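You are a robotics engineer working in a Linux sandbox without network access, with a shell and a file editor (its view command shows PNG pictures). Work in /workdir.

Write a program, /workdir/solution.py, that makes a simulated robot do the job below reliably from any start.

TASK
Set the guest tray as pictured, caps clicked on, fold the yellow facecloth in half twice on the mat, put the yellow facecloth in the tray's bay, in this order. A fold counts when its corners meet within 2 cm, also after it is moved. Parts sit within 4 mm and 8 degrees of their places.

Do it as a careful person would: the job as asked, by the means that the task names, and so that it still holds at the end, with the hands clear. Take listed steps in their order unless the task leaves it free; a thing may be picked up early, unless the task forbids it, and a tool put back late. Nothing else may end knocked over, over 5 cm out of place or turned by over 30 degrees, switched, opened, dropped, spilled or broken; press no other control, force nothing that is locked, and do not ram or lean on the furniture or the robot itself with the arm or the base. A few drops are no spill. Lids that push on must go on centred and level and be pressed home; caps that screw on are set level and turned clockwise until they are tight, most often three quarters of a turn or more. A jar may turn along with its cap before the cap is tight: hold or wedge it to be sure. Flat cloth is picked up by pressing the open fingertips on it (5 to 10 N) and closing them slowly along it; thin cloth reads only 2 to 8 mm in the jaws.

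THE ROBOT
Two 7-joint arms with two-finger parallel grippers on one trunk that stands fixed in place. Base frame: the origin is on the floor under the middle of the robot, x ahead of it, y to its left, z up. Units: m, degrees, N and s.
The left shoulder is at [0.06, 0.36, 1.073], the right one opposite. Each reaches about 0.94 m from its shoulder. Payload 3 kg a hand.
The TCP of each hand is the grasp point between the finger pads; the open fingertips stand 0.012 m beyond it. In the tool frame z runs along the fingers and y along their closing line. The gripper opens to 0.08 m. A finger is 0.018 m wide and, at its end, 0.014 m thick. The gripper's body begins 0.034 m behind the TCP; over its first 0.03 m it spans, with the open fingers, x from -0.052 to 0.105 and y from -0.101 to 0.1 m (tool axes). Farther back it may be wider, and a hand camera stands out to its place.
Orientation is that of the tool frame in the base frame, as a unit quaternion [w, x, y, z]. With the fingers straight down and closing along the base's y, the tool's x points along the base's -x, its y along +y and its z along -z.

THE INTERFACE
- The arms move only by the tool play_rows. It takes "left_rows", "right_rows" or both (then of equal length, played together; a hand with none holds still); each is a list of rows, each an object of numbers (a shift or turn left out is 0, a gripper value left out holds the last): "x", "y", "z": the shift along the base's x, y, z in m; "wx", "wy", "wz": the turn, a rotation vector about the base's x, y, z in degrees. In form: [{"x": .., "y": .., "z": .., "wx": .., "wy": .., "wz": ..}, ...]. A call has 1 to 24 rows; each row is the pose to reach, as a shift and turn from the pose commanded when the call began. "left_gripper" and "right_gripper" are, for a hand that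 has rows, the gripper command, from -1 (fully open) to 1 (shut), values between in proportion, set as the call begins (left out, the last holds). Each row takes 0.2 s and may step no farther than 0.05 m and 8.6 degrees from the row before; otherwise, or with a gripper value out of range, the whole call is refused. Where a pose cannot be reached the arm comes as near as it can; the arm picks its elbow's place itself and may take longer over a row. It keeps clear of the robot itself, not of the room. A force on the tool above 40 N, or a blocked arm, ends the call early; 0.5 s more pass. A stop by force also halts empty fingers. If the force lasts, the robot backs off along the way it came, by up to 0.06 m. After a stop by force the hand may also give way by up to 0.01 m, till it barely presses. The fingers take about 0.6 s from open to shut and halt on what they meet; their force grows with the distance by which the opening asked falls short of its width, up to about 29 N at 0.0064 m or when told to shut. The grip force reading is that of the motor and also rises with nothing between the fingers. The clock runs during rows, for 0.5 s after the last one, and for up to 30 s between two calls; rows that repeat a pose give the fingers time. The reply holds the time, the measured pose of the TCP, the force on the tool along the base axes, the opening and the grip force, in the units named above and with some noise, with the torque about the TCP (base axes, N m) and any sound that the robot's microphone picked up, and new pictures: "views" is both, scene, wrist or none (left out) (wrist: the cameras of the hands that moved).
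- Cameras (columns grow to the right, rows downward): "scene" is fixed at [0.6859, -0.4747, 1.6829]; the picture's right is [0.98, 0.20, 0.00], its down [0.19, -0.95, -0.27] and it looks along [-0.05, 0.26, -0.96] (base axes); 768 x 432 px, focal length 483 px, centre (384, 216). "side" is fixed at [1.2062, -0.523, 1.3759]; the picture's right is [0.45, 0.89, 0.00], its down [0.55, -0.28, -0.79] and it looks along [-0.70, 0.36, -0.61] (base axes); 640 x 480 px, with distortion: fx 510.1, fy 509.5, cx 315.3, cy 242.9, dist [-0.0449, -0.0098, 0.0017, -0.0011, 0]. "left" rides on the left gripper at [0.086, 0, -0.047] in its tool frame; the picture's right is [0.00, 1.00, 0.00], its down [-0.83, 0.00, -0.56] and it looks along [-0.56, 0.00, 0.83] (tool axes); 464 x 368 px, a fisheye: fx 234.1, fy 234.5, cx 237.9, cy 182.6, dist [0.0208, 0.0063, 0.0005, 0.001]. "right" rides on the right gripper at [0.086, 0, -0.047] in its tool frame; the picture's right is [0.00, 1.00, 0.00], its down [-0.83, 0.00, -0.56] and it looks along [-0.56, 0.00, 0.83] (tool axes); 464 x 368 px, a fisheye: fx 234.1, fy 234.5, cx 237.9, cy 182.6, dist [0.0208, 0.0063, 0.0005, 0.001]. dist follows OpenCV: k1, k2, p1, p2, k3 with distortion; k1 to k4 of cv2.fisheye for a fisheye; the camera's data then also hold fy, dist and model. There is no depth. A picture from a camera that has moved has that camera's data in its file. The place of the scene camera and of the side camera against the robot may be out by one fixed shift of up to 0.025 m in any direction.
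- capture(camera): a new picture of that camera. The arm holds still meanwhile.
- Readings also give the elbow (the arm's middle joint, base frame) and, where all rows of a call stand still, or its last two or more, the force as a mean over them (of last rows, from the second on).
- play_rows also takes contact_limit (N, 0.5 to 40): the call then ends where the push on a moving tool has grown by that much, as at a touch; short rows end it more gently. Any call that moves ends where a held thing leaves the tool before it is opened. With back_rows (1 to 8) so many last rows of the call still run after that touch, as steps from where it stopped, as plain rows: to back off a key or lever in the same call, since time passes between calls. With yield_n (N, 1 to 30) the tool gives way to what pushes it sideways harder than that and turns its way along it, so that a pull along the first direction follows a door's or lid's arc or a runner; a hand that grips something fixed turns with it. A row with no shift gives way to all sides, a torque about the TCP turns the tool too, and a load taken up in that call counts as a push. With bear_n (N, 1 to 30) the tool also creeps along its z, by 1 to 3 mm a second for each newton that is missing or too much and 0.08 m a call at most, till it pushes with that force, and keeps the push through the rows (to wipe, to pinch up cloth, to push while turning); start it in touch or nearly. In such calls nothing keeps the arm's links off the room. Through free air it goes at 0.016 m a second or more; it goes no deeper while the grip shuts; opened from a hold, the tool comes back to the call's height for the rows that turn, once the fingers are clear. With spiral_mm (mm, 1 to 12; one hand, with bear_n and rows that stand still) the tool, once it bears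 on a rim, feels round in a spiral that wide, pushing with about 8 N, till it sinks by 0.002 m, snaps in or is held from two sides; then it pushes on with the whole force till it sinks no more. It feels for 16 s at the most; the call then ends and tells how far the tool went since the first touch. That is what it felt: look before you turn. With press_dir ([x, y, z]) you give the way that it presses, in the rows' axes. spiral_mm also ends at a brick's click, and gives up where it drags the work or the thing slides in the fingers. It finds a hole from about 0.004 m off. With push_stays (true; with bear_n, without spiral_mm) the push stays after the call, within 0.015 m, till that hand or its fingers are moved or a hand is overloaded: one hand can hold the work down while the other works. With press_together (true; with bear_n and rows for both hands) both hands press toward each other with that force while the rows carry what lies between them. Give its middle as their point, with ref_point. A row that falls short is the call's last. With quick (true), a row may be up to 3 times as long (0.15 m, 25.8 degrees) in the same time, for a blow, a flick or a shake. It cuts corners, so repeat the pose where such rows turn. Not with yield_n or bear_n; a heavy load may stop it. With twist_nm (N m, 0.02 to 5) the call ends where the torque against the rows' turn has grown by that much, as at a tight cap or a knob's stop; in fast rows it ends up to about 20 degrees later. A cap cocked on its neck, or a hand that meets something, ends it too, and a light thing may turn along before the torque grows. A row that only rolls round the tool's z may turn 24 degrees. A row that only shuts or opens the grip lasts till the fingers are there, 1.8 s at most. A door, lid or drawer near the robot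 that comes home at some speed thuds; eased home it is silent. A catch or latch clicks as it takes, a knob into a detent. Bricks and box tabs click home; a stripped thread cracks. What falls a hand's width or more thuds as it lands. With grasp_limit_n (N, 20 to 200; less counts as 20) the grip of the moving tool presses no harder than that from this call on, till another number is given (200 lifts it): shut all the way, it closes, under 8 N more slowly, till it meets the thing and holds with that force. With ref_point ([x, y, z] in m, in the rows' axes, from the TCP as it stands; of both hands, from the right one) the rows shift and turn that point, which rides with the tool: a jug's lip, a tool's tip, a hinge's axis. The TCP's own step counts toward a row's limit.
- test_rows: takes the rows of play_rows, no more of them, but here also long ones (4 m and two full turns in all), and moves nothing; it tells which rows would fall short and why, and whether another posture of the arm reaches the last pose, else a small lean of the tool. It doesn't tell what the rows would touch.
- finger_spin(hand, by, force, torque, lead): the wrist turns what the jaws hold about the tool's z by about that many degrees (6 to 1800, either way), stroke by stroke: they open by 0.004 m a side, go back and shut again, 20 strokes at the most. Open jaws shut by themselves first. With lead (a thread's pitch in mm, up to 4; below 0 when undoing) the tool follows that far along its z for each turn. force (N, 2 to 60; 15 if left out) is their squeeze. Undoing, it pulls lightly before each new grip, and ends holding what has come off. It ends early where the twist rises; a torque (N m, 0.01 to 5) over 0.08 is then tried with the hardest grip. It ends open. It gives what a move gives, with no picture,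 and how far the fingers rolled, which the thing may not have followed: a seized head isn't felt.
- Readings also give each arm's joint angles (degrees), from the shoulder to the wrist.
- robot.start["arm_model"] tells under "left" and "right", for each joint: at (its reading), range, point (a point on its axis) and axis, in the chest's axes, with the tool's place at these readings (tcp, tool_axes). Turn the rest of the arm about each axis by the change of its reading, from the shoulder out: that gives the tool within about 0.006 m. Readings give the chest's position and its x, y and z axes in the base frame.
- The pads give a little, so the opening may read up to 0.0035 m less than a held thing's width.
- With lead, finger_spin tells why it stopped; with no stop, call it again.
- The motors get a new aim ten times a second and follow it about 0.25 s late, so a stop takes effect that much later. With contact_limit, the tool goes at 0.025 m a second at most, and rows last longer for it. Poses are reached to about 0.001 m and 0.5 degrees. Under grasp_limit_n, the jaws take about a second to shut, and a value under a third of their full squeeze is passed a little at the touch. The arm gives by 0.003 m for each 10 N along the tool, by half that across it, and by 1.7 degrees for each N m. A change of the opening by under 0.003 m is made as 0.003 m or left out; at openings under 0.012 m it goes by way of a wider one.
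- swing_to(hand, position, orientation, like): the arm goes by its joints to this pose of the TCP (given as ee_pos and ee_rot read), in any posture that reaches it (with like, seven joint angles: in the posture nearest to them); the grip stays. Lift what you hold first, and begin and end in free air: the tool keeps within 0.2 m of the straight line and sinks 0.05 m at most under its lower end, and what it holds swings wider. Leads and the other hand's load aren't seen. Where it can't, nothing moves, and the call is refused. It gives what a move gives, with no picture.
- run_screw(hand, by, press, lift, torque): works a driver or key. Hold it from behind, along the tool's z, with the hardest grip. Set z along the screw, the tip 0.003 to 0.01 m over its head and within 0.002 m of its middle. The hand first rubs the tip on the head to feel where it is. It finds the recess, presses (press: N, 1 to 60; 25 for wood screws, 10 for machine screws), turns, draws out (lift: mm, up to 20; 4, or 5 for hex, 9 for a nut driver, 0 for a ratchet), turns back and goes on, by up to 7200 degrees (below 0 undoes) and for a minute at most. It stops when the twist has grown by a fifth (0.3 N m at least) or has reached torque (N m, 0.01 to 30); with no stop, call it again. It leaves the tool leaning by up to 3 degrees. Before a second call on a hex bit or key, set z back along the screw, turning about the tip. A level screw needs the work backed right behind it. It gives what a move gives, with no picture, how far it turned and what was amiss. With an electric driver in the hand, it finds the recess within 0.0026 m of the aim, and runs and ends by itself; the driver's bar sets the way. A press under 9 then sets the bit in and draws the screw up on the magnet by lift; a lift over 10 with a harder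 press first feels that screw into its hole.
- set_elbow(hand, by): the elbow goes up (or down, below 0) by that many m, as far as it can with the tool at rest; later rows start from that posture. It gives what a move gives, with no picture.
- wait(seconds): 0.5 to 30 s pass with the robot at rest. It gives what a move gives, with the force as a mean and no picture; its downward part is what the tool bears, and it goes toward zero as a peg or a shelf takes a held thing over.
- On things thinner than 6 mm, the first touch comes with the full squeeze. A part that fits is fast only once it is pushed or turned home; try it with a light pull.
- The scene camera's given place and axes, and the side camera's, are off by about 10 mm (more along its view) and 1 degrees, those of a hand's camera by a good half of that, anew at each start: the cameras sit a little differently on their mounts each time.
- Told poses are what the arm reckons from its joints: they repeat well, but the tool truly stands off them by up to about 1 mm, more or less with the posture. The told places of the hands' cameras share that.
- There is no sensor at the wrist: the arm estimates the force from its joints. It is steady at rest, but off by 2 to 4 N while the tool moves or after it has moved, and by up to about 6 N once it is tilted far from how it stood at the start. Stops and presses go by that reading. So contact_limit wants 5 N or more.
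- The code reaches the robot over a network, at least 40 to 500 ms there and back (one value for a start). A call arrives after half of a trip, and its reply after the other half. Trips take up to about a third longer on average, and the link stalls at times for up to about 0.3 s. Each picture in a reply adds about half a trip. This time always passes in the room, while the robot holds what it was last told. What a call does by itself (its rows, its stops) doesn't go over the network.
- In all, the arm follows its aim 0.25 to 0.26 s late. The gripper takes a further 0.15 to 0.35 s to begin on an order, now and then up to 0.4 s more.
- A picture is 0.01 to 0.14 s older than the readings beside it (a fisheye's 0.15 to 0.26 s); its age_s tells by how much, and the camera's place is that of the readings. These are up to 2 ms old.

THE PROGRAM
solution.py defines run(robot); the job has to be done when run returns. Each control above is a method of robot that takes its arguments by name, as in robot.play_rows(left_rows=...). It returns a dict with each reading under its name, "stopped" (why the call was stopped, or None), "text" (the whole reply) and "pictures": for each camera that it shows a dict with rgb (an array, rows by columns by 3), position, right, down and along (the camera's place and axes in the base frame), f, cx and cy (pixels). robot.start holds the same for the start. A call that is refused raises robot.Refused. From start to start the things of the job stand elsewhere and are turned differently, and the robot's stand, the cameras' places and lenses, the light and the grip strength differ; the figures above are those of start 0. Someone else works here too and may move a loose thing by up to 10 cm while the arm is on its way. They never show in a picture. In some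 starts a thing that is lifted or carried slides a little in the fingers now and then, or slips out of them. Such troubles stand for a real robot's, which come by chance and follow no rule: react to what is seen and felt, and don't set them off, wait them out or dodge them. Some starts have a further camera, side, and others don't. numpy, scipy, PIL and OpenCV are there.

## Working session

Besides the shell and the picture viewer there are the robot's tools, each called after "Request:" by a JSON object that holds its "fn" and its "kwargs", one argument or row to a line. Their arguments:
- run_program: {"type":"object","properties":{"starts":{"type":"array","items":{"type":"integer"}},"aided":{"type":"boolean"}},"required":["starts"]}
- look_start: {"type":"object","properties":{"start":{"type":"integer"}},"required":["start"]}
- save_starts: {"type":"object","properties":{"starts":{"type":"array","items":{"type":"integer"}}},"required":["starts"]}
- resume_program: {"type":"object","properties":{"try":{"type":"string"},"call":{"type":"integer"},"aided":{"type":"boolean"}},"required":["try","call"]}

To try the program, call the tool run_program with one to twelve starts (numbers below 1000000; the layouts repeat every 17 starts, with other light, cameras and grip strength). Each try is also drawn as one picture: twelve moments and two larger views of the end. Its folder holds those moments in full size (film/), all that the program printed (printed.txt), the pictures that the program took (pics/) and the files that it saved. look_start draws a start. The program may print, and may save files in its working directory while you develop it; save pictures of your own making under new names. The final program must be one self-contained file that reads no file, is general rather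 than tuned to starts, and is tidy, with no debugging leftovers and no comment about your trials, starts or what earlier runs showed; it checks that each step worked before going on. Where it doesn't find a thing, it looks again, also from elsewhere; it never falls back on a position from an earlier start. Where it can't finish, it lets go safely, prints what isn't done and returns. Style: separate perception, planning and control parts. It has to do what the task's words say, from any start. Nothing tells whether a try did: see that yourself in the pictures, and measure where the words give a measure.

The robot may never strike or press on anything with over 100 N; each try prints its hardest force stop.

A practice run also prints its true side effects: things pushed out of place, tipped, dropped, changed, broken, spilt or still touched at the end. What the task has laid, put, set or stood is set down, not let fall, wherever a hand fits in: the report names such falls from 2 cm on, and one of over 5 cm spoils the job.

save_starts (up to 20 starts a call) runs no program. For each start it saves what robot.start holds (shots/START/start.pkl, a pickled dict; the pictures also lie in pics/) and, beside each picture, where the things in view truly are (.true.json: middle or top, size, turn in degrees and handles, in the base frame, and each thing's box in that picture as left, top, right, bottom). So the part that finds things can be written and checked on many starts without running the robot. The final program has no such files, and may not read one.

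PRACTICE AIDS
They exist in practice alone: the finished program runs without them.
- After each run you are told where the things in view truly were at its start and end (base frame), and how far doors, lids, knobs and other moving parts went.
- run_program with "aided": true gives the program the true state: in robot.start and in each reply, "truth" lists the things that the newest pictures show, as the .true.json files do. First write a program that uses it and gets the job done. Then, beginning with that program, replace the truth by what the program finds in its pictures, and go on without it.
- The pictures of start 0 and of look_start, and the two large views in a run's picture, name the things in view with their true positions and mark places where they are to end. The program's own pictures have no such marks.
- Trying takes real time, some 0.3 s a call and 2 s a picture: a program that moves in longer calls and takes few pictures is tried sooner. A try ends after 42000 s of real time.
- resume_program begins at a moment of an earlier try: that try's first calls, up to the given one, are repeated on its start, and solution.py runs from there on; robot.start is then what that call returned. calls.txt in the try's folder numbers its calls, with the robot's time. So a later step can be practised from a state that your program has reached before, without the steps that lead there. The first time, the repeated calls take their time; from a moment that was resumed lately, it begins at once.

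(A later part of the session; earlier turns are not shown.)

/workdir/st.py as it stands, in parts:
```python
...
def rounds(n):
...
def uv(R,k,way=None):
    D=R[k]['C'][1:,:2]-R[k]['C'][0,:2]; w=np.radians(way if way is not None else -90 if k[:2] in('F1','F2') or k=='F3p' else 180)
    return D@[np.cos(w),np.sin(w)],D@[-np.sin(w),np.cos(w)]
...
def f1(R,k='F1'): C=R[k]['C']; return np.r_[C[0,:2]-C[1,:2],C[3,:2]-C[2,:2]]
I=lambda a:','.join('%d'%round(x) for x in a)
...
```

View /workdir/v/a.png

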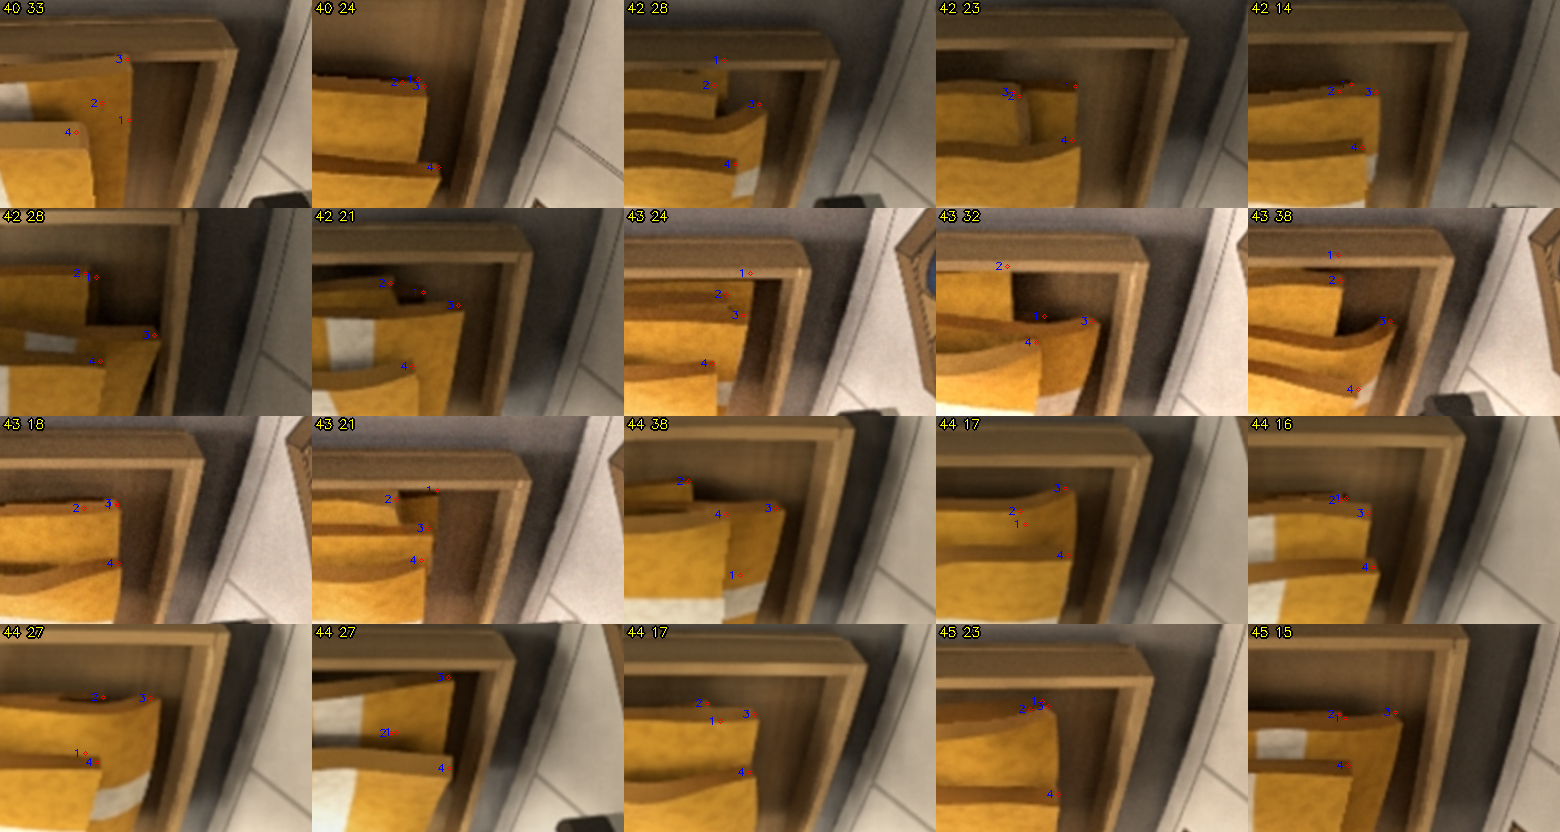

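```bash
cd /workdir && cat > /tmp/a.py <<'E'
from st import *
Rs=rounds(41)
def S(name,A):
    A=np.array(A); m=np.median(A,0); print(name.ljust(22),'n',len(A),'med',I(m),' mad*1.5',I(1.5*np.median(np.abs(A-m),0)),' sd',I(A.std(0)))
A=[R for R in Rs if 'F1' in R and R['F1']['ok']]
S('F1 pinch: corners move',[(R['F1p']['C']-R['F1a']['C'])[:,:2].ravel() for R in A])
S('F1 rest: fixed move',[(R['F1']['C']-R['F1p']['C'])[[0,3],:2].ravel() for R in A])
S('F1 carried',[f1(R,'F1c')-np.array([0,1,0,1])*1000*R['par']['skew'] for R in A])
S('F1 release delta',[f1(R)-f1(R,'F1c') for R in A])
A=[R for R in Rs if 'F2' in R and R['F2']['ok']]
S('F2 L1 move',[(R['F2']['C']-R['F2a']['C'])[0,:2] for R in A])
for k in('F2a','F2p','F2c','F2'): S(k+' 3-4',[(R[k]['C'][2]-R[k]['C'][3]) for R in A])
S('F2c 4-hand',[R['F2c']['C'][3]-1000*np.array(R['F2a']['end'][:3]) for R in A])
for op in(.044,.054): S('F2 4-hand %g'%op,[R['F2']['C'][3]-1000*np.array(R['F2a']['end'][:3]) for R in A if R['par']['op']==op])
A=[R for R in Rs if 'F3' in R]
U=lambda R,k:np.r_[uv(R,k)]
S('stow pinch',[U(R,'F3p')-U(R,'F2') for R in A]); S('stow tow',[U(R,'F3c')-U(R,'F3p') for R in A]); S('stow release',[U(R,'F3')-U(R,'F3c') for R in A])
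for L in(.03,.06,.09,.12): S('stow all %g'%L,[U(R,'F3')-U(R,'F2') for R in A if R['par']['lag']==L])
for R in A:
    d=U(R,'F3')-U(R,'F2')
    if abs(d[:3]+[6,5,9]).max()>13: print(R['run'][9:],R['F3']['n'],R['par']['lag'],'F2',I(U(R,'F2')[:3]),'pinch',I((U(R,'F3p')-U(R,'F2'))[:3]),'tow',I((U(R,'F3c')-U(R,'F3p'))[:3]),'rel',I((U(R,'F3')-U(R,'F3c'))[:3]),'w',I([1000*R[k]['w'][0] for k in('F3p','F3b','F3c')]),'L1x',I([R['F3c']['C'][0,0],R['F3']['C'][0,0]]),'z',I(R['F3c']['C'][:,2]))
print([ (round(R['F2']['C'][0,1]-R['F2a']['C'][0,1]),round(uv(R,'F2')[0][2])) for R in Rs if 'F2' in R and uv(R,'F2')[0][2]>15])
A=[R for R in Rs if 'F4' in R]; X=np.array([-np.array(R['S']['shift']) for R in A]); Y=np.array([U(R,'F4')-U(R,'F3') for R in A]); B=np.linalg.lstsq(X,Y,rcond=None)[0]; print(B.round(2),(Y-X@B).std(0).round(1))
E
./py /tmp/a.py
```

```text
F1 pinch: corners move n 61 med 12,-2,-16,2,-16,-2,14,2  mad*1.5 3,2,3,2,1,2,3,2  sd 3,2,5,4,3,3,4,2
F1 rest: fixed move    n 61 med 0,0,-1,0  mad*1.5 1,0,1,0  sd 1,0,1,1
F1 carried             n 61 med -49,-2,-47,4  mad*1.5 5,6,4,5  sd 5,7,5,4
F1 release delta       n 61 med 42,3,65,4  mad*1.5 5,4,8,5  sd 8,6,10,5
F2 L1 move             n 55 med -1,0  mad*1.5 1,0  sd 1,1
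F2a 3-4                n 55 med -17,-17,9  mad*1.5 8,5,4  sd 10,5,6
F2p 3-4                n 55 med -24,-8,21  mad*1.5 12,8,10  sd 11,8,10
F2c 3-4                n 55 med -18,-36,11  mad*1.5 12,20,18  sd 16,19,17
F2 3-4                 n 55 med -11,-8,-13  mad*1.5 10,9,8  sd 12,7,9
F2c 4-hand             n 55 med -33,16,-4  mad*1.5 8,11,9  sd 11,12,8
F2 4-hand 0.044        n 24 med -47,-30,-16  mad*1.5 12,13,6  sd 11,11,6
F2 4-hand 0.054        n 31 med -46,-47,-19  mad*1.5 8,9,3  sd 11,18,8
stow pinch             n 54 med -2,-4,-5,1,2,5  mad*1.5 3,3,4,2,2,4  sd 3,3,4,1,2,4
stow tow               n 54 med -4,-1,2,0,-2,-6  mad*1.5 7,9,9,3,5,6  sd 11,11,12,4,6,7
stow release           n 54 med 0,0,-4,-1,-1,-6  mad*1.5 1,1,5,1,2,4  sd 1,2,5,1,1,3
stow all 0.03          n 18 med -5,-8,-8,-1,-1,-9  mad*1.5 9,9,9,3,3,6  sd 14,13,11,3,4,6
stow all 0.06          n 11 med -2,4,-1,2,-1,-6  mad*1.5 9,10,10,6,6,7  sd 9,8,8,5,9,6
stow all 0.09          n 13 med -8,-5,-9,1,3,-6  mad*1.5 6,6,9,2,4,6  sd 10,9,12,5,9,9
stow all 0.12          n 12 med -11,-9,-12,0,-1,-6  mad*1.5 4,4,9,4,4,4  sd 7,8,8,3,5,6
34 557 0.06 F2 15,-3,3 pinch 0,3,1 tow 7,15,25 rel -1,-3,-15 w 18,14,14 L1x 218,218 z 11,18,11,32
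34 1176 0.03 F2 6,11,-2 pinch -10,-8,-10 tow -39,-36,-30 rel 0,1,-3 w 18,14,14 L1x 184,184 z 25,17,16,30
34 1336 0.03 F2 10,14,7 pinch -2,-2,-3 tow -24,-22,-16 rel 0,0,-2 w 14,12,12 L1x 189,189 z 12,18,18,38
39 417 0.06 F2 10,15,9 pinch -2,-5,-4 tow 5,9,14 rel 0,0,-4 w 15,14,14 L1x 219,219 z 11,16,20,32
39 558 0.12 F2 4,1,-10 pinch -2,-2,-1 tow -19,-17,-20 rel 0,1,-1 w 16,12,12 L1x 187,187 z 21,20,29,30
39 1279 0.03 F2 4,20,12 pinch 0,0,-15 tow 23,24,30 rel -1,-3,-1 w 18,14,13 L1x 236,236 z 11,15,31,33
40 547 0.06 F2 15,14,16 pinch -1,-2,-2 tow 18,16,21 rel 1,-1,-10 w 15,13,12 L1x 232,232 z 11,11,14,23
40 916 0.09 F2 15,17,12 pinch -3,-4,-2 tow 1,6,8 rel 1,1,-1 w 17,13,13 L1x 208,208 z 11,19,24,36
42 425 0.09 F2 15,-2,1 pinch -1,-1,-7 tow -11,-9,-17 rel 0,1,-1 w 16,10,10 L1x 190,190 z 11,27,19,32
44 397 0.06 F2 18,13,17 pinch -2,-1,-1 tow 19,17,26 rel -1,-1,-10 w 17,14,13 L1x 237,237 z 11,11,13,19
44 912 0.06 F2 16,11,5 pinch -6,-5,-14 tow 13,19,25 rel -1,-5,-5 w 17,14,14 L1x 228,228 z 11,13,11,28
45 865 0.12 F2 13,50,49 pinch -1,-10,-9 tow -29,-19,-18 rel 1,0,1 w 15,12,12 L1x 199,199 z 11,16,26,34
47 1004 0.03 F2 7,0,4 pinch 1,-1,-8 tow -24,-17,-8 rel 1,1,1 w 16,12,12 L1x 184,184 z 24,24,24,41
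47 1310 0.09 F2 16,-9,-2 pinch -6,-4,-8 tow -16,-10,-7 rel 0,-1,-1 w 14,12,12 L1x 186,186 z 29,27,17,37
49 650 0.09 F2 11,38,30 pinch -4,-4,-8 tow -31,-31,-30 rel 0,0,0 w 17,12,12 L1x 194,194 z 11,16,14,30
49 1031 0.09 F2 11,12,-2 pinch -5,-7,-8 tow 6,8,13 rel 0,0,2 w 17,15,15 L1x 215,215 z 11,14,17,29
[(3, 36), (0, 16), (1, 30), (1, 23), (0, 17), (0, 49), (-1, 78), (0, 30), (0, 17)]
[[0.32 0.4  0.61 0.06 0.12 0.09]
 [0.05 0.18 0.18 0.23 0.4  0.73]] [2.2 3.2 3.1 1.9 2.6 1.8]
```

```bash
cd /workdir && ls && wc -l src/*
```

```text
__pycache__
ba.py
build.py
cal.py
cam.py
clo.py
cs.py
dev.py
ed.py
exp
f2.py
f3.py
fm.py
lg.py
lg.sh
lib.py
looks.py
mont.py
ob.py
off.py
pairs.py
pic.py
pics
py
res.sh
runs
sh.py
shots
smoke.py
smoke2.py
smoke3.py
snaps.py
solution.py
src
st.py
start0
tr.py
ts.py
tum.py
v
xlib.py
   150 src/a_base.py
   105 src/a_kit.py
   185 src/b_view.py
   433 src/c_find.py
   162 src/d_cloth.py
   389 src/e_plan.py
   230 src/e_plan2.py
   143 src/f_rig.py
   195 src/g_worker.py
   251 src/h_tray.py
   213 src/i_cloth.py
    32 src/j_run.py
  2488 total
```

```bash
cd /workdir && cat src/i_cloth.py src/e_plan2.py
```

```text
# ======================================================================================
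# The job: spreading and folding the cloth
# ======================================================================================

EMPTY_WIDTH, CLOTH_GRIP = 0.0015, 29
SLIDE_PRESS, ROUNDS = 6, 3
NEAT, MEETING, SPOILT, TUCKED = 0.0155, 0.0195, 0.045, 0.121


class Folder:
    """Opens the heap of cloth out on the mat, folds it twice and lays it in the bay."""

    def __init__(self, worker):
        self.worker, self.rig, self.scene = worker, worker.rig, worker.scene
        self.planner = ClothPlanner(self.scene, {side: Arm(self.rig.shoulder(side), side) for side in HANDED}, left_rest(self.rig))

    def follow(self, stations, **options):
        """Take the hands through the stations. Returns why they stopped, or None."""
        return self.rig.move_both(self.planner.routes(stations), **options)

    def can(self, poses, stations):
        """Whether the hands can get to a pinch and go on through these stations."""
        stations = self.planner.approach(poses) + stations
        return self.planner.is_clear(stations) and self.rig.can(self.planner.routes(stations))

    def look(self, spot=LAY_TO[:2] + [0.09, 0], height=0.35, yaw=None, z=0.009):
        """The whole cloth, from straight above that spot or else from higher up."""
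        for spot, height, yaw in ((spot, height, yaw), (spot, 0.42, None), ((0.15, -0.03), 0.42, 10), ((-0.05, -0.1), 0.42, 130)):
            yaw = self.worker.arm.outward(np.array(spot)) + 50 if yaw is None else yaw
            view = self.worker.look_overhead(spot, height, yaw)
            if self.scene.see_cloth(view) and (sight := ClothSight(view, z)).is_whole():
                return sight
        raise Trouble("the cloth was not found")

    def pinch(self, poses, nip, above=0.004):
        """Come down to just above the poses, press the open fingertips on the cloth and shut them.

        Returns False if the way was blocked.
        """
        over = self.planner.routes(self.planner.approach(poses)[:-1])
        if (self.worker.go(over["right"][0], nip.opening)
                or (len(poses) == 2 and self.rig.move("left", over["left"][-1], opening=nip.opening))
                or self.rig.move_both({side: [at_height(poses[side], 0.085)] for side in poses})
                or self.rig.move_both({side: [raised(poses[side], above)] for side in poses}, step=0.015)):
            return False
        self.press_and_shut(poses, above + nip.layers * 0.004, nip)
        return True

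    def press_and_shut(self, sides, depth, nip):
        self.rig.stay(sides, 5 + int(depth / 0.004), bear_n=nip.press)
        if nip.sweep:
            start = self.worker.pose
            end = start + pose(nip.sweep * direction(start[3] + 90 * np.sign(start[5])), 0, 0)
            self.rig.play({HAND: line(start, end, 4)}, {HAND: 0.0}, bear_n=nip.press, grasp_limit_n=CLOTH_GRIP)
        self.rig.stay(sides, 4 if nip.sweep else 8, 0.0, bear_n=nip.press, grasp_limit_n=CLOTH_GRIP)
        self.rig.stay(sides, 1)
        NOTE("pinched", *[(side, self.rig.width(side), round(float(self.rig.pose(side)[2]), 4)) for side in sides])

    def pinch_again(self, poses, toward):
        """Let the hands that caught nothing pinch once more, wider and a little nearer to a spot."""
        empty = [side for side in poses if not self.holds([side])]
        inward = {side: poses[side] + pose(0.007 * direction(heading(toward - poses[side][:2])), 0, 0) for side in empty}
        if not self.rig.move_both({side: [at_height(poses[side], 0.04), at_height(inward[side], 0.036)] for side in empty},
                                  {side: 0.06 for side in empty}, hold=2):
            self.press_and_shut(empty, 0.02, ONE_LAYER)

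    def holds(self, sides):
        return all(EMPTY_WIDTH < self.rig.width(side) < 0.03 for side in sides)

    def release(self, sides, way=None):
        """Let go and rise. Drawing the fingers off toward a heading unrolls the pinched hem."""
        self.rig.grip(sides, 0.03 if way is not None else 0.06)
        stations = [{side: self.rig.pose(side) for side in sides}]
        if way is not None:
            stations = [{side: now + pose(0.035 * direction(way), 0.008, 0) for side, now in stations[0].items()}]
        self.follow(stations + [{side: raised(now, 0.05) for side, now in stations[0].items()}], step=0.02)
        if len(sides) == 2:
            self.follow([{side: at_height(now, OVER_BOARD) for side, now in stations[0].items()}])
            rest_left_arm(self.rig)

    def spread(self):
        """Hang the cloth up and lay it down again until it lies flat. Returns how it is seen then."""
        released = None
        for attempt in range(25):
            NOTE("look", attempt)
            sight = self.look()
            CLOTH("sight", sight)
            if sight.is_flat() and box_distance(*sight.corners.T, MAT_HALF).max() < 0.015:
                if (plan := self.planner.folding(sight, FIRST_FOLD)) and self.can(*plan):
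                    return sight
                NOTE("flat but no fold", plan is None)
            released = self.open_out(sight, self.planner.opening_grips(sight, min(0.03 * attempt, 0.4), released))
        raise Trouble("the cloth would not lie flat")

    def open_out(self, sight, grips):
        """Take the first grip that the arms can manage, hang the cloth from it and lay it down across the mat.

        Returns the spots where two hands let go of it, or None.
        """
        poses = next((poses for poses in grips[:25] if self.can(poses, self.planner.hanging(poses))), None)
        if poses is None:
            return self.fetch(sight)
        NOTE("grip", *[(side, p.round(3).tolist()) for side, p in poses.items()])
        NOTE("rank", [g is poses for g in grips].index(True))
        if self.pinch(poses, ONE_LAYER, 0.027) and not self.holds(poses):
            self.pinch_again(poses, sight.outline.mean(0))
        if not self.holds(poses):
            self.release(poses)
            return None
        self.follow(self.planner.hanging(poses))
        span = self.stretch() if len(poses) == 2 else None
        CLOTH("hang")
        self.follow(self.planner.laying(span), step=0.03)
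        released = {side: self.rig.pose(side)[:2] for side in poses}
        self.release(poses, 180 if span else heading(np.subtract(LAY_TO_ONE, LAY_FROM_ONE)))
        return released if span else None

    def fetch(self, sight):
        """Take the cloth by its middle and put it on the middle of the mat."""
        plan = self.planner.fetching(self.look(sight.middle, 0.3))
        if plan is None:
            raise Trouble("the cloth is out of reach")
        poses, stations = plan
        if self.pinch(poses, BUNCH, 0.025) and self.holds(poses):
            self.follow(stations, step=0.03)
        self.release(poses)

    def stretch(self):
        """Draw the hands apart until the cloth between them is taut. Returns the span at which it just sags."""
        def span():
            return length((self.rig.pose("left") - self.rig.pose("right"))[:2])

        self.follow(self.planner.stretching(span() + 0.004), step=0.004)
        self.follow(self.planner.stretching(EDGE_SPAN), step=0.005, contact_limit=6)
        NOTE("span", span(), self.rig.width("left"), self.rig.width("right"))
        return span() - 0.005

    def fold(self, sight, fold):
        """Carry the flap over and square it up. Returns how the cloth is seen then, or None if the fold failed."""
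        plan = self.planner.folding(sight, fold)
        if plan is None or not self.can(*plan):
            NOTE("no fold plan", plan is None)
            return None
        poses, arc = plan
        CLOTH("before")
        carried = self.pinch(poses, fold.nip) and self.holds(poses) and not self.follow(arc, step=0.02, hold=1)
        self.release(poses, fold.way if carried else None)
        return self.square_up(fold, fold.way, sight.edges(fold.way)[1].mean(0), MAT_TOP)

    def square_up(self, fold, way, edge, ground):
        """Slide the top of a fold until its corners meet. Its open edge lies about there, facing toward a heading.

        Returns how the cloth is seen then, or None if sliding does not help.
        """
        surface = ground + fold.layers * CLOTH_THICKNESS
        for slides_left in (2, 1, 0):
            NOTE("back", fold.layers // 2 + (ground > MAT_TOP))
            behind = self.look(edge - 0.12 * direction(way), 0.27, way + 180, (ground + 2 * surface) / 3)
            NOTE("folded", fold.layers // 2 + (ground > MAT_TOP))
            sight = self.look(edge + 0.02 * direction(way), 0.27, way + 180, (ground + 2 * surface) / 3)
            CLOTH("fold%d" % (fold.layers // 2 + (ground > MAT_TOP)), sight)
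            if not sight.is_folded(fold, way):
                return None
            flaps = {way + turn: sight.flap(way, way + turn, behind) for turn in fold.sides}
            NOTE("flaps", *[np.round([flap.top, flap.whole, flap.gap], 3) * 1000 for flap in flaps.values()])
            NOTE("M across", fold.layers == 4 and [round(1000 * v) for f in [sight.flap(way - 90, way, sight)] for v in (f.top, f.whole)])
            if any(flap.whole < TUCKED or abs(flap.short) > SPOILT for flap in flaps.values()):
                return None
            uneven = {side: flap for side, flap in flaps.items() if flap.gap > NEAT and abs(flap.short) > 0.006}
            if not uneven or not slides_left:
                return sight if all(flap.gap < MEETING for flap in flaps.values()) else None
            for side, flap in uneven.items():
                spot = flap.at(flap.top - (0.028 if flap.short > 0 else 0.06)) - 0.008 * direction(side)
                self.slide(spot, flap.short * direction(flap.way), surface)

    def slide(self, xy, shift, surface):
        """Draw the top layer along under the shut fingertips."""
        hand_pose = self.planner.pinch(HAND, [pose(xy, surface + 0.008, yaw) for yaw in range(0, 360, 30)])[1]
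        if hand_pose is None or self.worker.go(raised(hand_pose, 0.05), 0.0):
            return
        self.rig.move(HAND, raised(hand_pose, 0.002), step=0.012)
        self.rig.stay([HAND], 5, bear_n=SLIDE_PRESS)
        NOTE("slide", shift, self.worker.pose[2] - surface, self.rig.force(HAND))
        self.rig.move(HAND, self.worker.pose + pose(shift, 0, 0), step=0.003, hold=1, bear_n=SLIDE_PRESS)
        self.worker.rise(0.04)

    def stow(self, sight):
        """Lay the folded cloth into the bay. Tells whether it lies there with its corners together."""
        plan = self.planner.stowing(sight)
        if plan is None or not self.can(*plan):
            NOTE("no stow plan", plan is None)
            return False
        poses, stations = plan
        carried = self.pinch(poses, FOUR_LAYERS) and self.holds(poses) and not self.follow(stations, step=0.015)
        self.release(poses)
        sight = carried and self.square_up(SECOND_FOLD, self.scene.tray.yaw + 180, self.scene.tray([-0.06, 0.01, 0])[:2], TRAY_FLOOR)
        if sight:
            outline = self.scene.tray.local(np.column_stack([sight.outline, np.zeros(len(sight.outline))]))
            NOTE("in bay", outline.min(0), outline.max(0))
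        return bool(sight) and np.abs(outline[:, :2]).max() < TRAY_HALF_WIDTH + 0.003

    def fold_and_stow(self):
        """Do both folds and stow the cloth, beginning afresh whenever a step has spoilt it."""
        for _ in range(ROUNDS):
            NOTE("round")
            sight = self.spread()
            for fold in (FIRST_FOLD, SECOND_FOLD):
                sight = sight and self.fold(sight, fold)
            if sight and self.stow(sight):
                return
        raise Trouble("the cloth is not folded and in the bay")


# ======================================================================================
# Planning: the cloth
# ======================================================================================

PINCH_OPENING, PINCH_HEIGHT = 0.044, 0.018
OVER_BOARD, TOW_LAG = 0.28, 0.06
TOW_LANE = np.array([[-0.17, 0.02, 0.06], [-0.12, 0.017, 0.085], [-0.06, 0.01, 0.085], [-0.003, 0.003, 0.05]])
LEAST_SPAN, EDGE_SPAN = 0.15, 0.24
LAY_FROM, LAY_TO = np.array([0.22, -0.025, 0.31]), np.array([-0.085, -0.025, 0.032])
LAY_FROM_ONE, LAY_TO_ONE = (0.24, -0.15), (-0.11, 0.08)


@dataclass(frozen=True)
class Nip:
    """A pinch at the edge of so many layers, so far in.

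    The hand tilts for its outer finger to reach under them all, and sweeps inward as it shuts
    so that its inner finger does not draw the top layer out of line.
    """
    layers: int
    opening: float
    inset: float
    press: float
    tilt: float = 0.0
    sweep: float = 0.0

    @property
    def surface(self):
        return MAT_TOP + self.layers * CLOTH_THICKNESS


@dataclass(frozen=True)
class Fold:
    """A fold in half: the flap travels toward a heading, in hands that pinch it at these shares of its edge.

    They stop short of the other edge by the lead, since the pinched hem unrolls when it is let go.
    The skew lays the flap to the left: the next fold pushes its inner layer out the other way.
    Corners meet on the sides at these turns from the heading, and the folded cloth is between so wide and so wide.
    """
    way: float
    hands: tuple
    nip: Nip
    lead: float
    skew: float
    sides: tuple
    widths: tuple

    @property
    def layers(self):
        return 2 * self.nip.layers


ONE_LAYER = Nip(1, 0.044, 0.016, 8)
BUNCH = Nip(2, 0.06, 0.0, 10)
TWO_LAYERS = Nip(2, 0.044, 0.012, 12, 9, 0.022)
FOUR_LAYERS = Nip(4, 0.076, 0.027, 12, 10, 0.016)
FIRST_FOLD = Fold(180, (("right", 0.085), ("left", 0.915)), ONE_LAYER, 0.059, 0.007, (90, -90), (0.245, 0.285))
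SECOND_FOLD = Fold(-90, (("right", 0.55),), TWO_LAYERS, 0.046, 0.0, (-90,), (0.118, 0.148))


def tilted(hand_pose, way, tilt):
    """The pose, rolled so that the fingers point toward a heading along which the jaws close."""
    return np.array([*hand_pose[:5], tilt * np.sign(wrap(way - hand_pose[3]))])


def side_by_side(middle, z, course, span):
    """Both hands with their cameras outward; course is the heading from the right to the left one."""
    half = span / 2 * direction(course)
    return {"left": pose(middle + half, z, course - 180), "right": pose(middle - half, z, course)}


class ClothPlanner:
    """Chooses where the hands pinch the cloth, and the ways they carry it. A station is a pose for each hand."""

    def __init__(self, scene, arms, left_rest):
        self.scene, self.arms, self.left_rest = scene, arms, left_rest
        self.chance = np.random.default_rng(0)

    def routes(self, stations):
        """The stations as a route for each hand."""
        return {side: [self.arms[side].eased(station[side]) for station in stations] for side in stations[0]}

    def approach(self, poses):
        """The stations that lead to a pinch: first the right hand stands over its spot, then the left one."""
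        over = {side: at_height(hand_pose, OVER_BOARD if len(poses) == 2 else 0.1) for side, hand_pose in poses.items()}
        return [{**over, "left": self.left_rest}] * (len(poses) == 2) + [over, poses]

    def is_clear(self, stations):
        """Whether the hands keep off each other, and off all that stands on the bench, along these stations."""
        points = obstacles(self.scene)
        paths = {side: [step for start, end in zip(route, route[1:]) for step in line(start, end, 4)]
                 for side, route in self.routes(stations).items()}
        for station in (dict(zip(paths, steps)) for steps in zip(*paths.values())):
            for side, hand_pose in station.items():
                others = [self.arms[other].bulk(station[other]) for other in station if other != side]
                if (clearance(self.arms[side], hand_pose, PINCH_OPENING, points) < 0.002
                        or any(clearance(self.arms[side], hand_pose, PINCH_OPENING, bulk) < 0.012 for bulk in others)):
                    return False
        return True

    def pinch(self, side, choices):
        """The cost and the pose of the easiest of these pinches, leaning if the room or the reach asks for it."""
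        planner, points = Planner(self.scene, self.arms[side]), obstacles(self.scene)
        for pitch in (0, -10, 10, -20, 20):
            poses = [hand_pose + [0, 0, 0, 0, pitch, 0] for hand_pose in choices]
            costs = [planner.strain(hand_pose, PINCH_OPENING, points, 0.003) for hand_pose in poses]
            if np.isfinite(min(costs)):
                return (min(costs) + abs(pitch) / 8) / 10, self.arms[side].wound(poses[np.argmin(costs)])
        return np.inf, None

    @staticmethod
    def spot(sight, tip, yaw):
        """The spot nearest to a tip with cloth between the fingers and table under them, and how far off it is."""
        cells = Chart(tip.xy - 0.08, tip.xy + 0.08, 0.002).xy.reshape(-1, 2)
        cells = cells[np.all(cells > np.array([TABLE_END, TABLE_FRONT]) + 0.025, axis=1) & (cells[:, 0] < MAT_HALF[0] + 0.005)]
        cells = cells[sight.covers(cells)]
        jaws = Frame.level(0, 0, 0, yaw)(rectangle(0.006, 0.015, 0))[:, :2]
        costs = (np.linalg.norm(cells - tip.xy - 0.021 * direction(tip.inward), axis=1)
                 + 0.004 * np.sum(~sight.covers(cells[:, None] + jaws), axis=1))
        return (cells[np.argmin(costs)], costs.min()) if len(cells) else (tip.xy, np.inf)

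    def _pair(self, sight, left, right, released):
        """The cost and the poses of pinching these tips with the left and the right hand."""
        course = wrap(heading(left.xy - right.xy), 100)
        (left, left_off), (right, right_off) = (self.spot(sight, tip, course) for tip in (left, right))
        room = min(distance_to_segment(left, self.arms["right"].shoulder[:2], right),
                   distance_to_segment(right, self.arms["left"].shoulder[:2], left))
        if room < 0.13 or length(left - right) < LEAST_SPAN:
            return np.inf, None
        left_cost, left_pose = self.pinch("left", [pose(left, PINCH_HEIGHT, course - 180)])
        right_cost, right_pose = self.pinch("right", [pose(right, PINCH_HEIGHT, course)])
        cost = left_cost + right_cost + 12 * (left_off + right_off) + 5 * max(0.17 - room, 0)
        if not np.isfinite(cost) or abs(right_pose[3] - course) + abs(left_pose[3] - course + 180) > 1:
            return np.inf, None
        if released and max(length(left - released["left"]), length(right - released["right"])) < 0.07:
            cost += 1.0
        return cost, {"left": left_pose, "right": right_pose}

    def opening_grips(self, sight, doubt, released):
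        """Pinches that may open the cloth up, the likeliest first: two corners of one edge if such show.

        The two spots that the hands have just released would only give the same heap again.
        """
        tips = sorted(sight.tips, key=lambda tip: -tip.merit)[:7]
        choices = []
        for tip in tips:
            for other in tips:
                if length(tip.xy - other.xy) > LEAST_SPAN:
                    cost, poses = self._pair(sight, tip, other, released)
                    choices.append((cost - sight.promise(tip, other), poses))
            for yaw in (tip.inward - 90, tip.inward):
                xy, off = self.spot(sight, tip, yaw)
                cost, hand_pose = self.pinch("right", [pose(xy, PINCH_HEIGHT, yaw + turn) for turn in (0, 180)])
                choices.append((cost + 12 * off - tip.merit + 2.2, {"right": hand_pose}))
        choices = [(cost + doubt * self.chance.normal(), poses) for cost, poses in choices if np.isfinite(cost)]
        return [poses for _, poses in sorted(choices, key=lambda choice: choice[0])]

    @staticmethod
    def hanging(poses):
        """The stations that lift the pinched cloth clear and bring it to where it is laid down from."""
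        if len(poses) == 1:
            return [{"right": at_height(poses["right"], 0.2)}, {"right": pose(LAY_FROM_ONE, 0.37, 135)}]
        left, right = poses["left"][:2], poses["right"][:2]
        middle, course = (left + right) / 2, wrap(heading(left - right), 100)
        span = np.clip(0.9 * length(left - right), LEAST_SPAN, EDGE_SPAN - 0.035)
        return [side_by_side(middle + (LAY_FROM[:2] - middle) * k ** 2, LAY_FROM[2] * k ** 0.6, course + (90 - course) * k, span)
                for k in (0.2, 0.4, 0.6, 0.8, 1)]

    @staticmethod
    def stretching(span):
        return [side_by_side(LAY_FROM[:2], LAY_FROM[2], 90, span)]

    @staticmethod
    def laying(span=None):
        """The stations that lay the hanging cloth down, drawing it along a little; from one hand if there is no span."""
        if span is None:
            return [{"right": step} for step in line(pose(LAY_FROM_ONE, 0.37, 135), pose(LAY_TO_ONE, 0.032, 135), 4)]
        return [side_by_side(step[:2], step[2], 90, span) for step in line(LAY_FROM, LAY_TO, 4)]

    def nipping(self, side, edge, share, nip, turns):
        """The pose for a pinch at that share of an edge, with the hand at one of these turns from the way in, or None."""
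        way = heading(edge[1] - edge[0]) + 90
        xy = edge[0] + share * (edge[1] - edge[0]) + nip.inset * direction(way)
        return self.pinch(side, [tilted(pose(xy, nip.surface + FINGERTIP, way + turn), way, nip.tilt) for turn in turns])[1]

    def folding(self, sight, fold):
        """The pinch for a fold and the stations of the arc that carries the flap over, or None if it cannot be made."""
        edge, goal = sight.edges(fold.way)
        way = heading(goal[1] - goal[0]) + 90
        poses, starts, ends = {}, {}, {}
        for side, share in fold.hands:
            poses[side] = self.nipping(side, edge, share, fold.nip, [-90 * HANDED[side]] if len(fold.hands) == 2 else [-90, 90])
            if poses[side] is None:
                return None
            starts[side] = poses[side] + pose((fold.nip.sweep + 0.008) * direction(way), 0, 0)
            xy = goal[0] + share * (goal[1] - goal[0]) - fold.lead * direction(way) + fold.skew * direction(way + 90)
            ends[side] = tilted(pose(xy, 2 * fold.nip.surface + 0.014, poses[side][3]), way, -2 * fold.nip.tilt)
        arc = [{side: raised(starts[side] + (ends[side] - starts[side]) * (1 - np.cos(angle)) / 2, 0.085 * np.sin(angle)) for side in poses}
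               for angle in np.linspace(0, np.pi, 9)[1:]]
        return poses, arc

    def stowing(self, sight):
        """The pinch at the last fold's back and the stations that tow the cloth into the bay, or None.

        Its open edge trails on the ground all the way: if it hung free, its layers would fan out and get tucked under.
        The hand turns no sooner than the cloth swings in behind it.
        """
        back, _ = sight.edges(SECOND_FOLD.way)
        hand_pose = self.nipping("right", back, 0.5, FOUR_LAYERS, [-90])
        if hand_pose is None:
            return None
        lane = self.scene.tray(TOW_LANE)
        start, corner = (np.array([hand_pose[0], y, lane[0, 2]]) for y in (hand_pose[1], lane[0, 1]))
        bend = [(1 - k) ** 2 * start + 2 * k * (1 - k) * corner + k ** 2 * lane[0] for k in np.linspace(0.15, 0.83, 5)]
        stations, course, last = [], hand_pose[3] - 90, start
        for point, tilt in zip([*bend, *lane], [0] * 7 + [5, 12]):
            course, last = wrap(heading((point - last)[:2] + TOW_LAG * direction(course)), course), point
            stations.append({"right": tilted(pose(point, point[2], course + 90), course, tilt)})
        return {"right": hand_pose}, stations

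    def fetching(self, sight):
        """A pinch in the middle of the cloth and the stations that carry it to the middle of the mat, or None."""
        height = PINCH_HEIGHT + self.scene.support(sight.middle) + 2 * CLOTH_THICKNESS
        hand_pose = self.pinch("right", [pose(sight.middle, height, yaw) for yaw in range(0, 360, 30)])[1]
        if hand_pose is None:
            return None
        stations = [at_height(hand_pose, 0.3), pose((0.06, -0.04), 0.3, hand_pose[3]), pose((-0.03, -0.02), 0.05, hand_pose[3])]
        return {"right": hand_pose}, [{"right": step} for step in stations]
```

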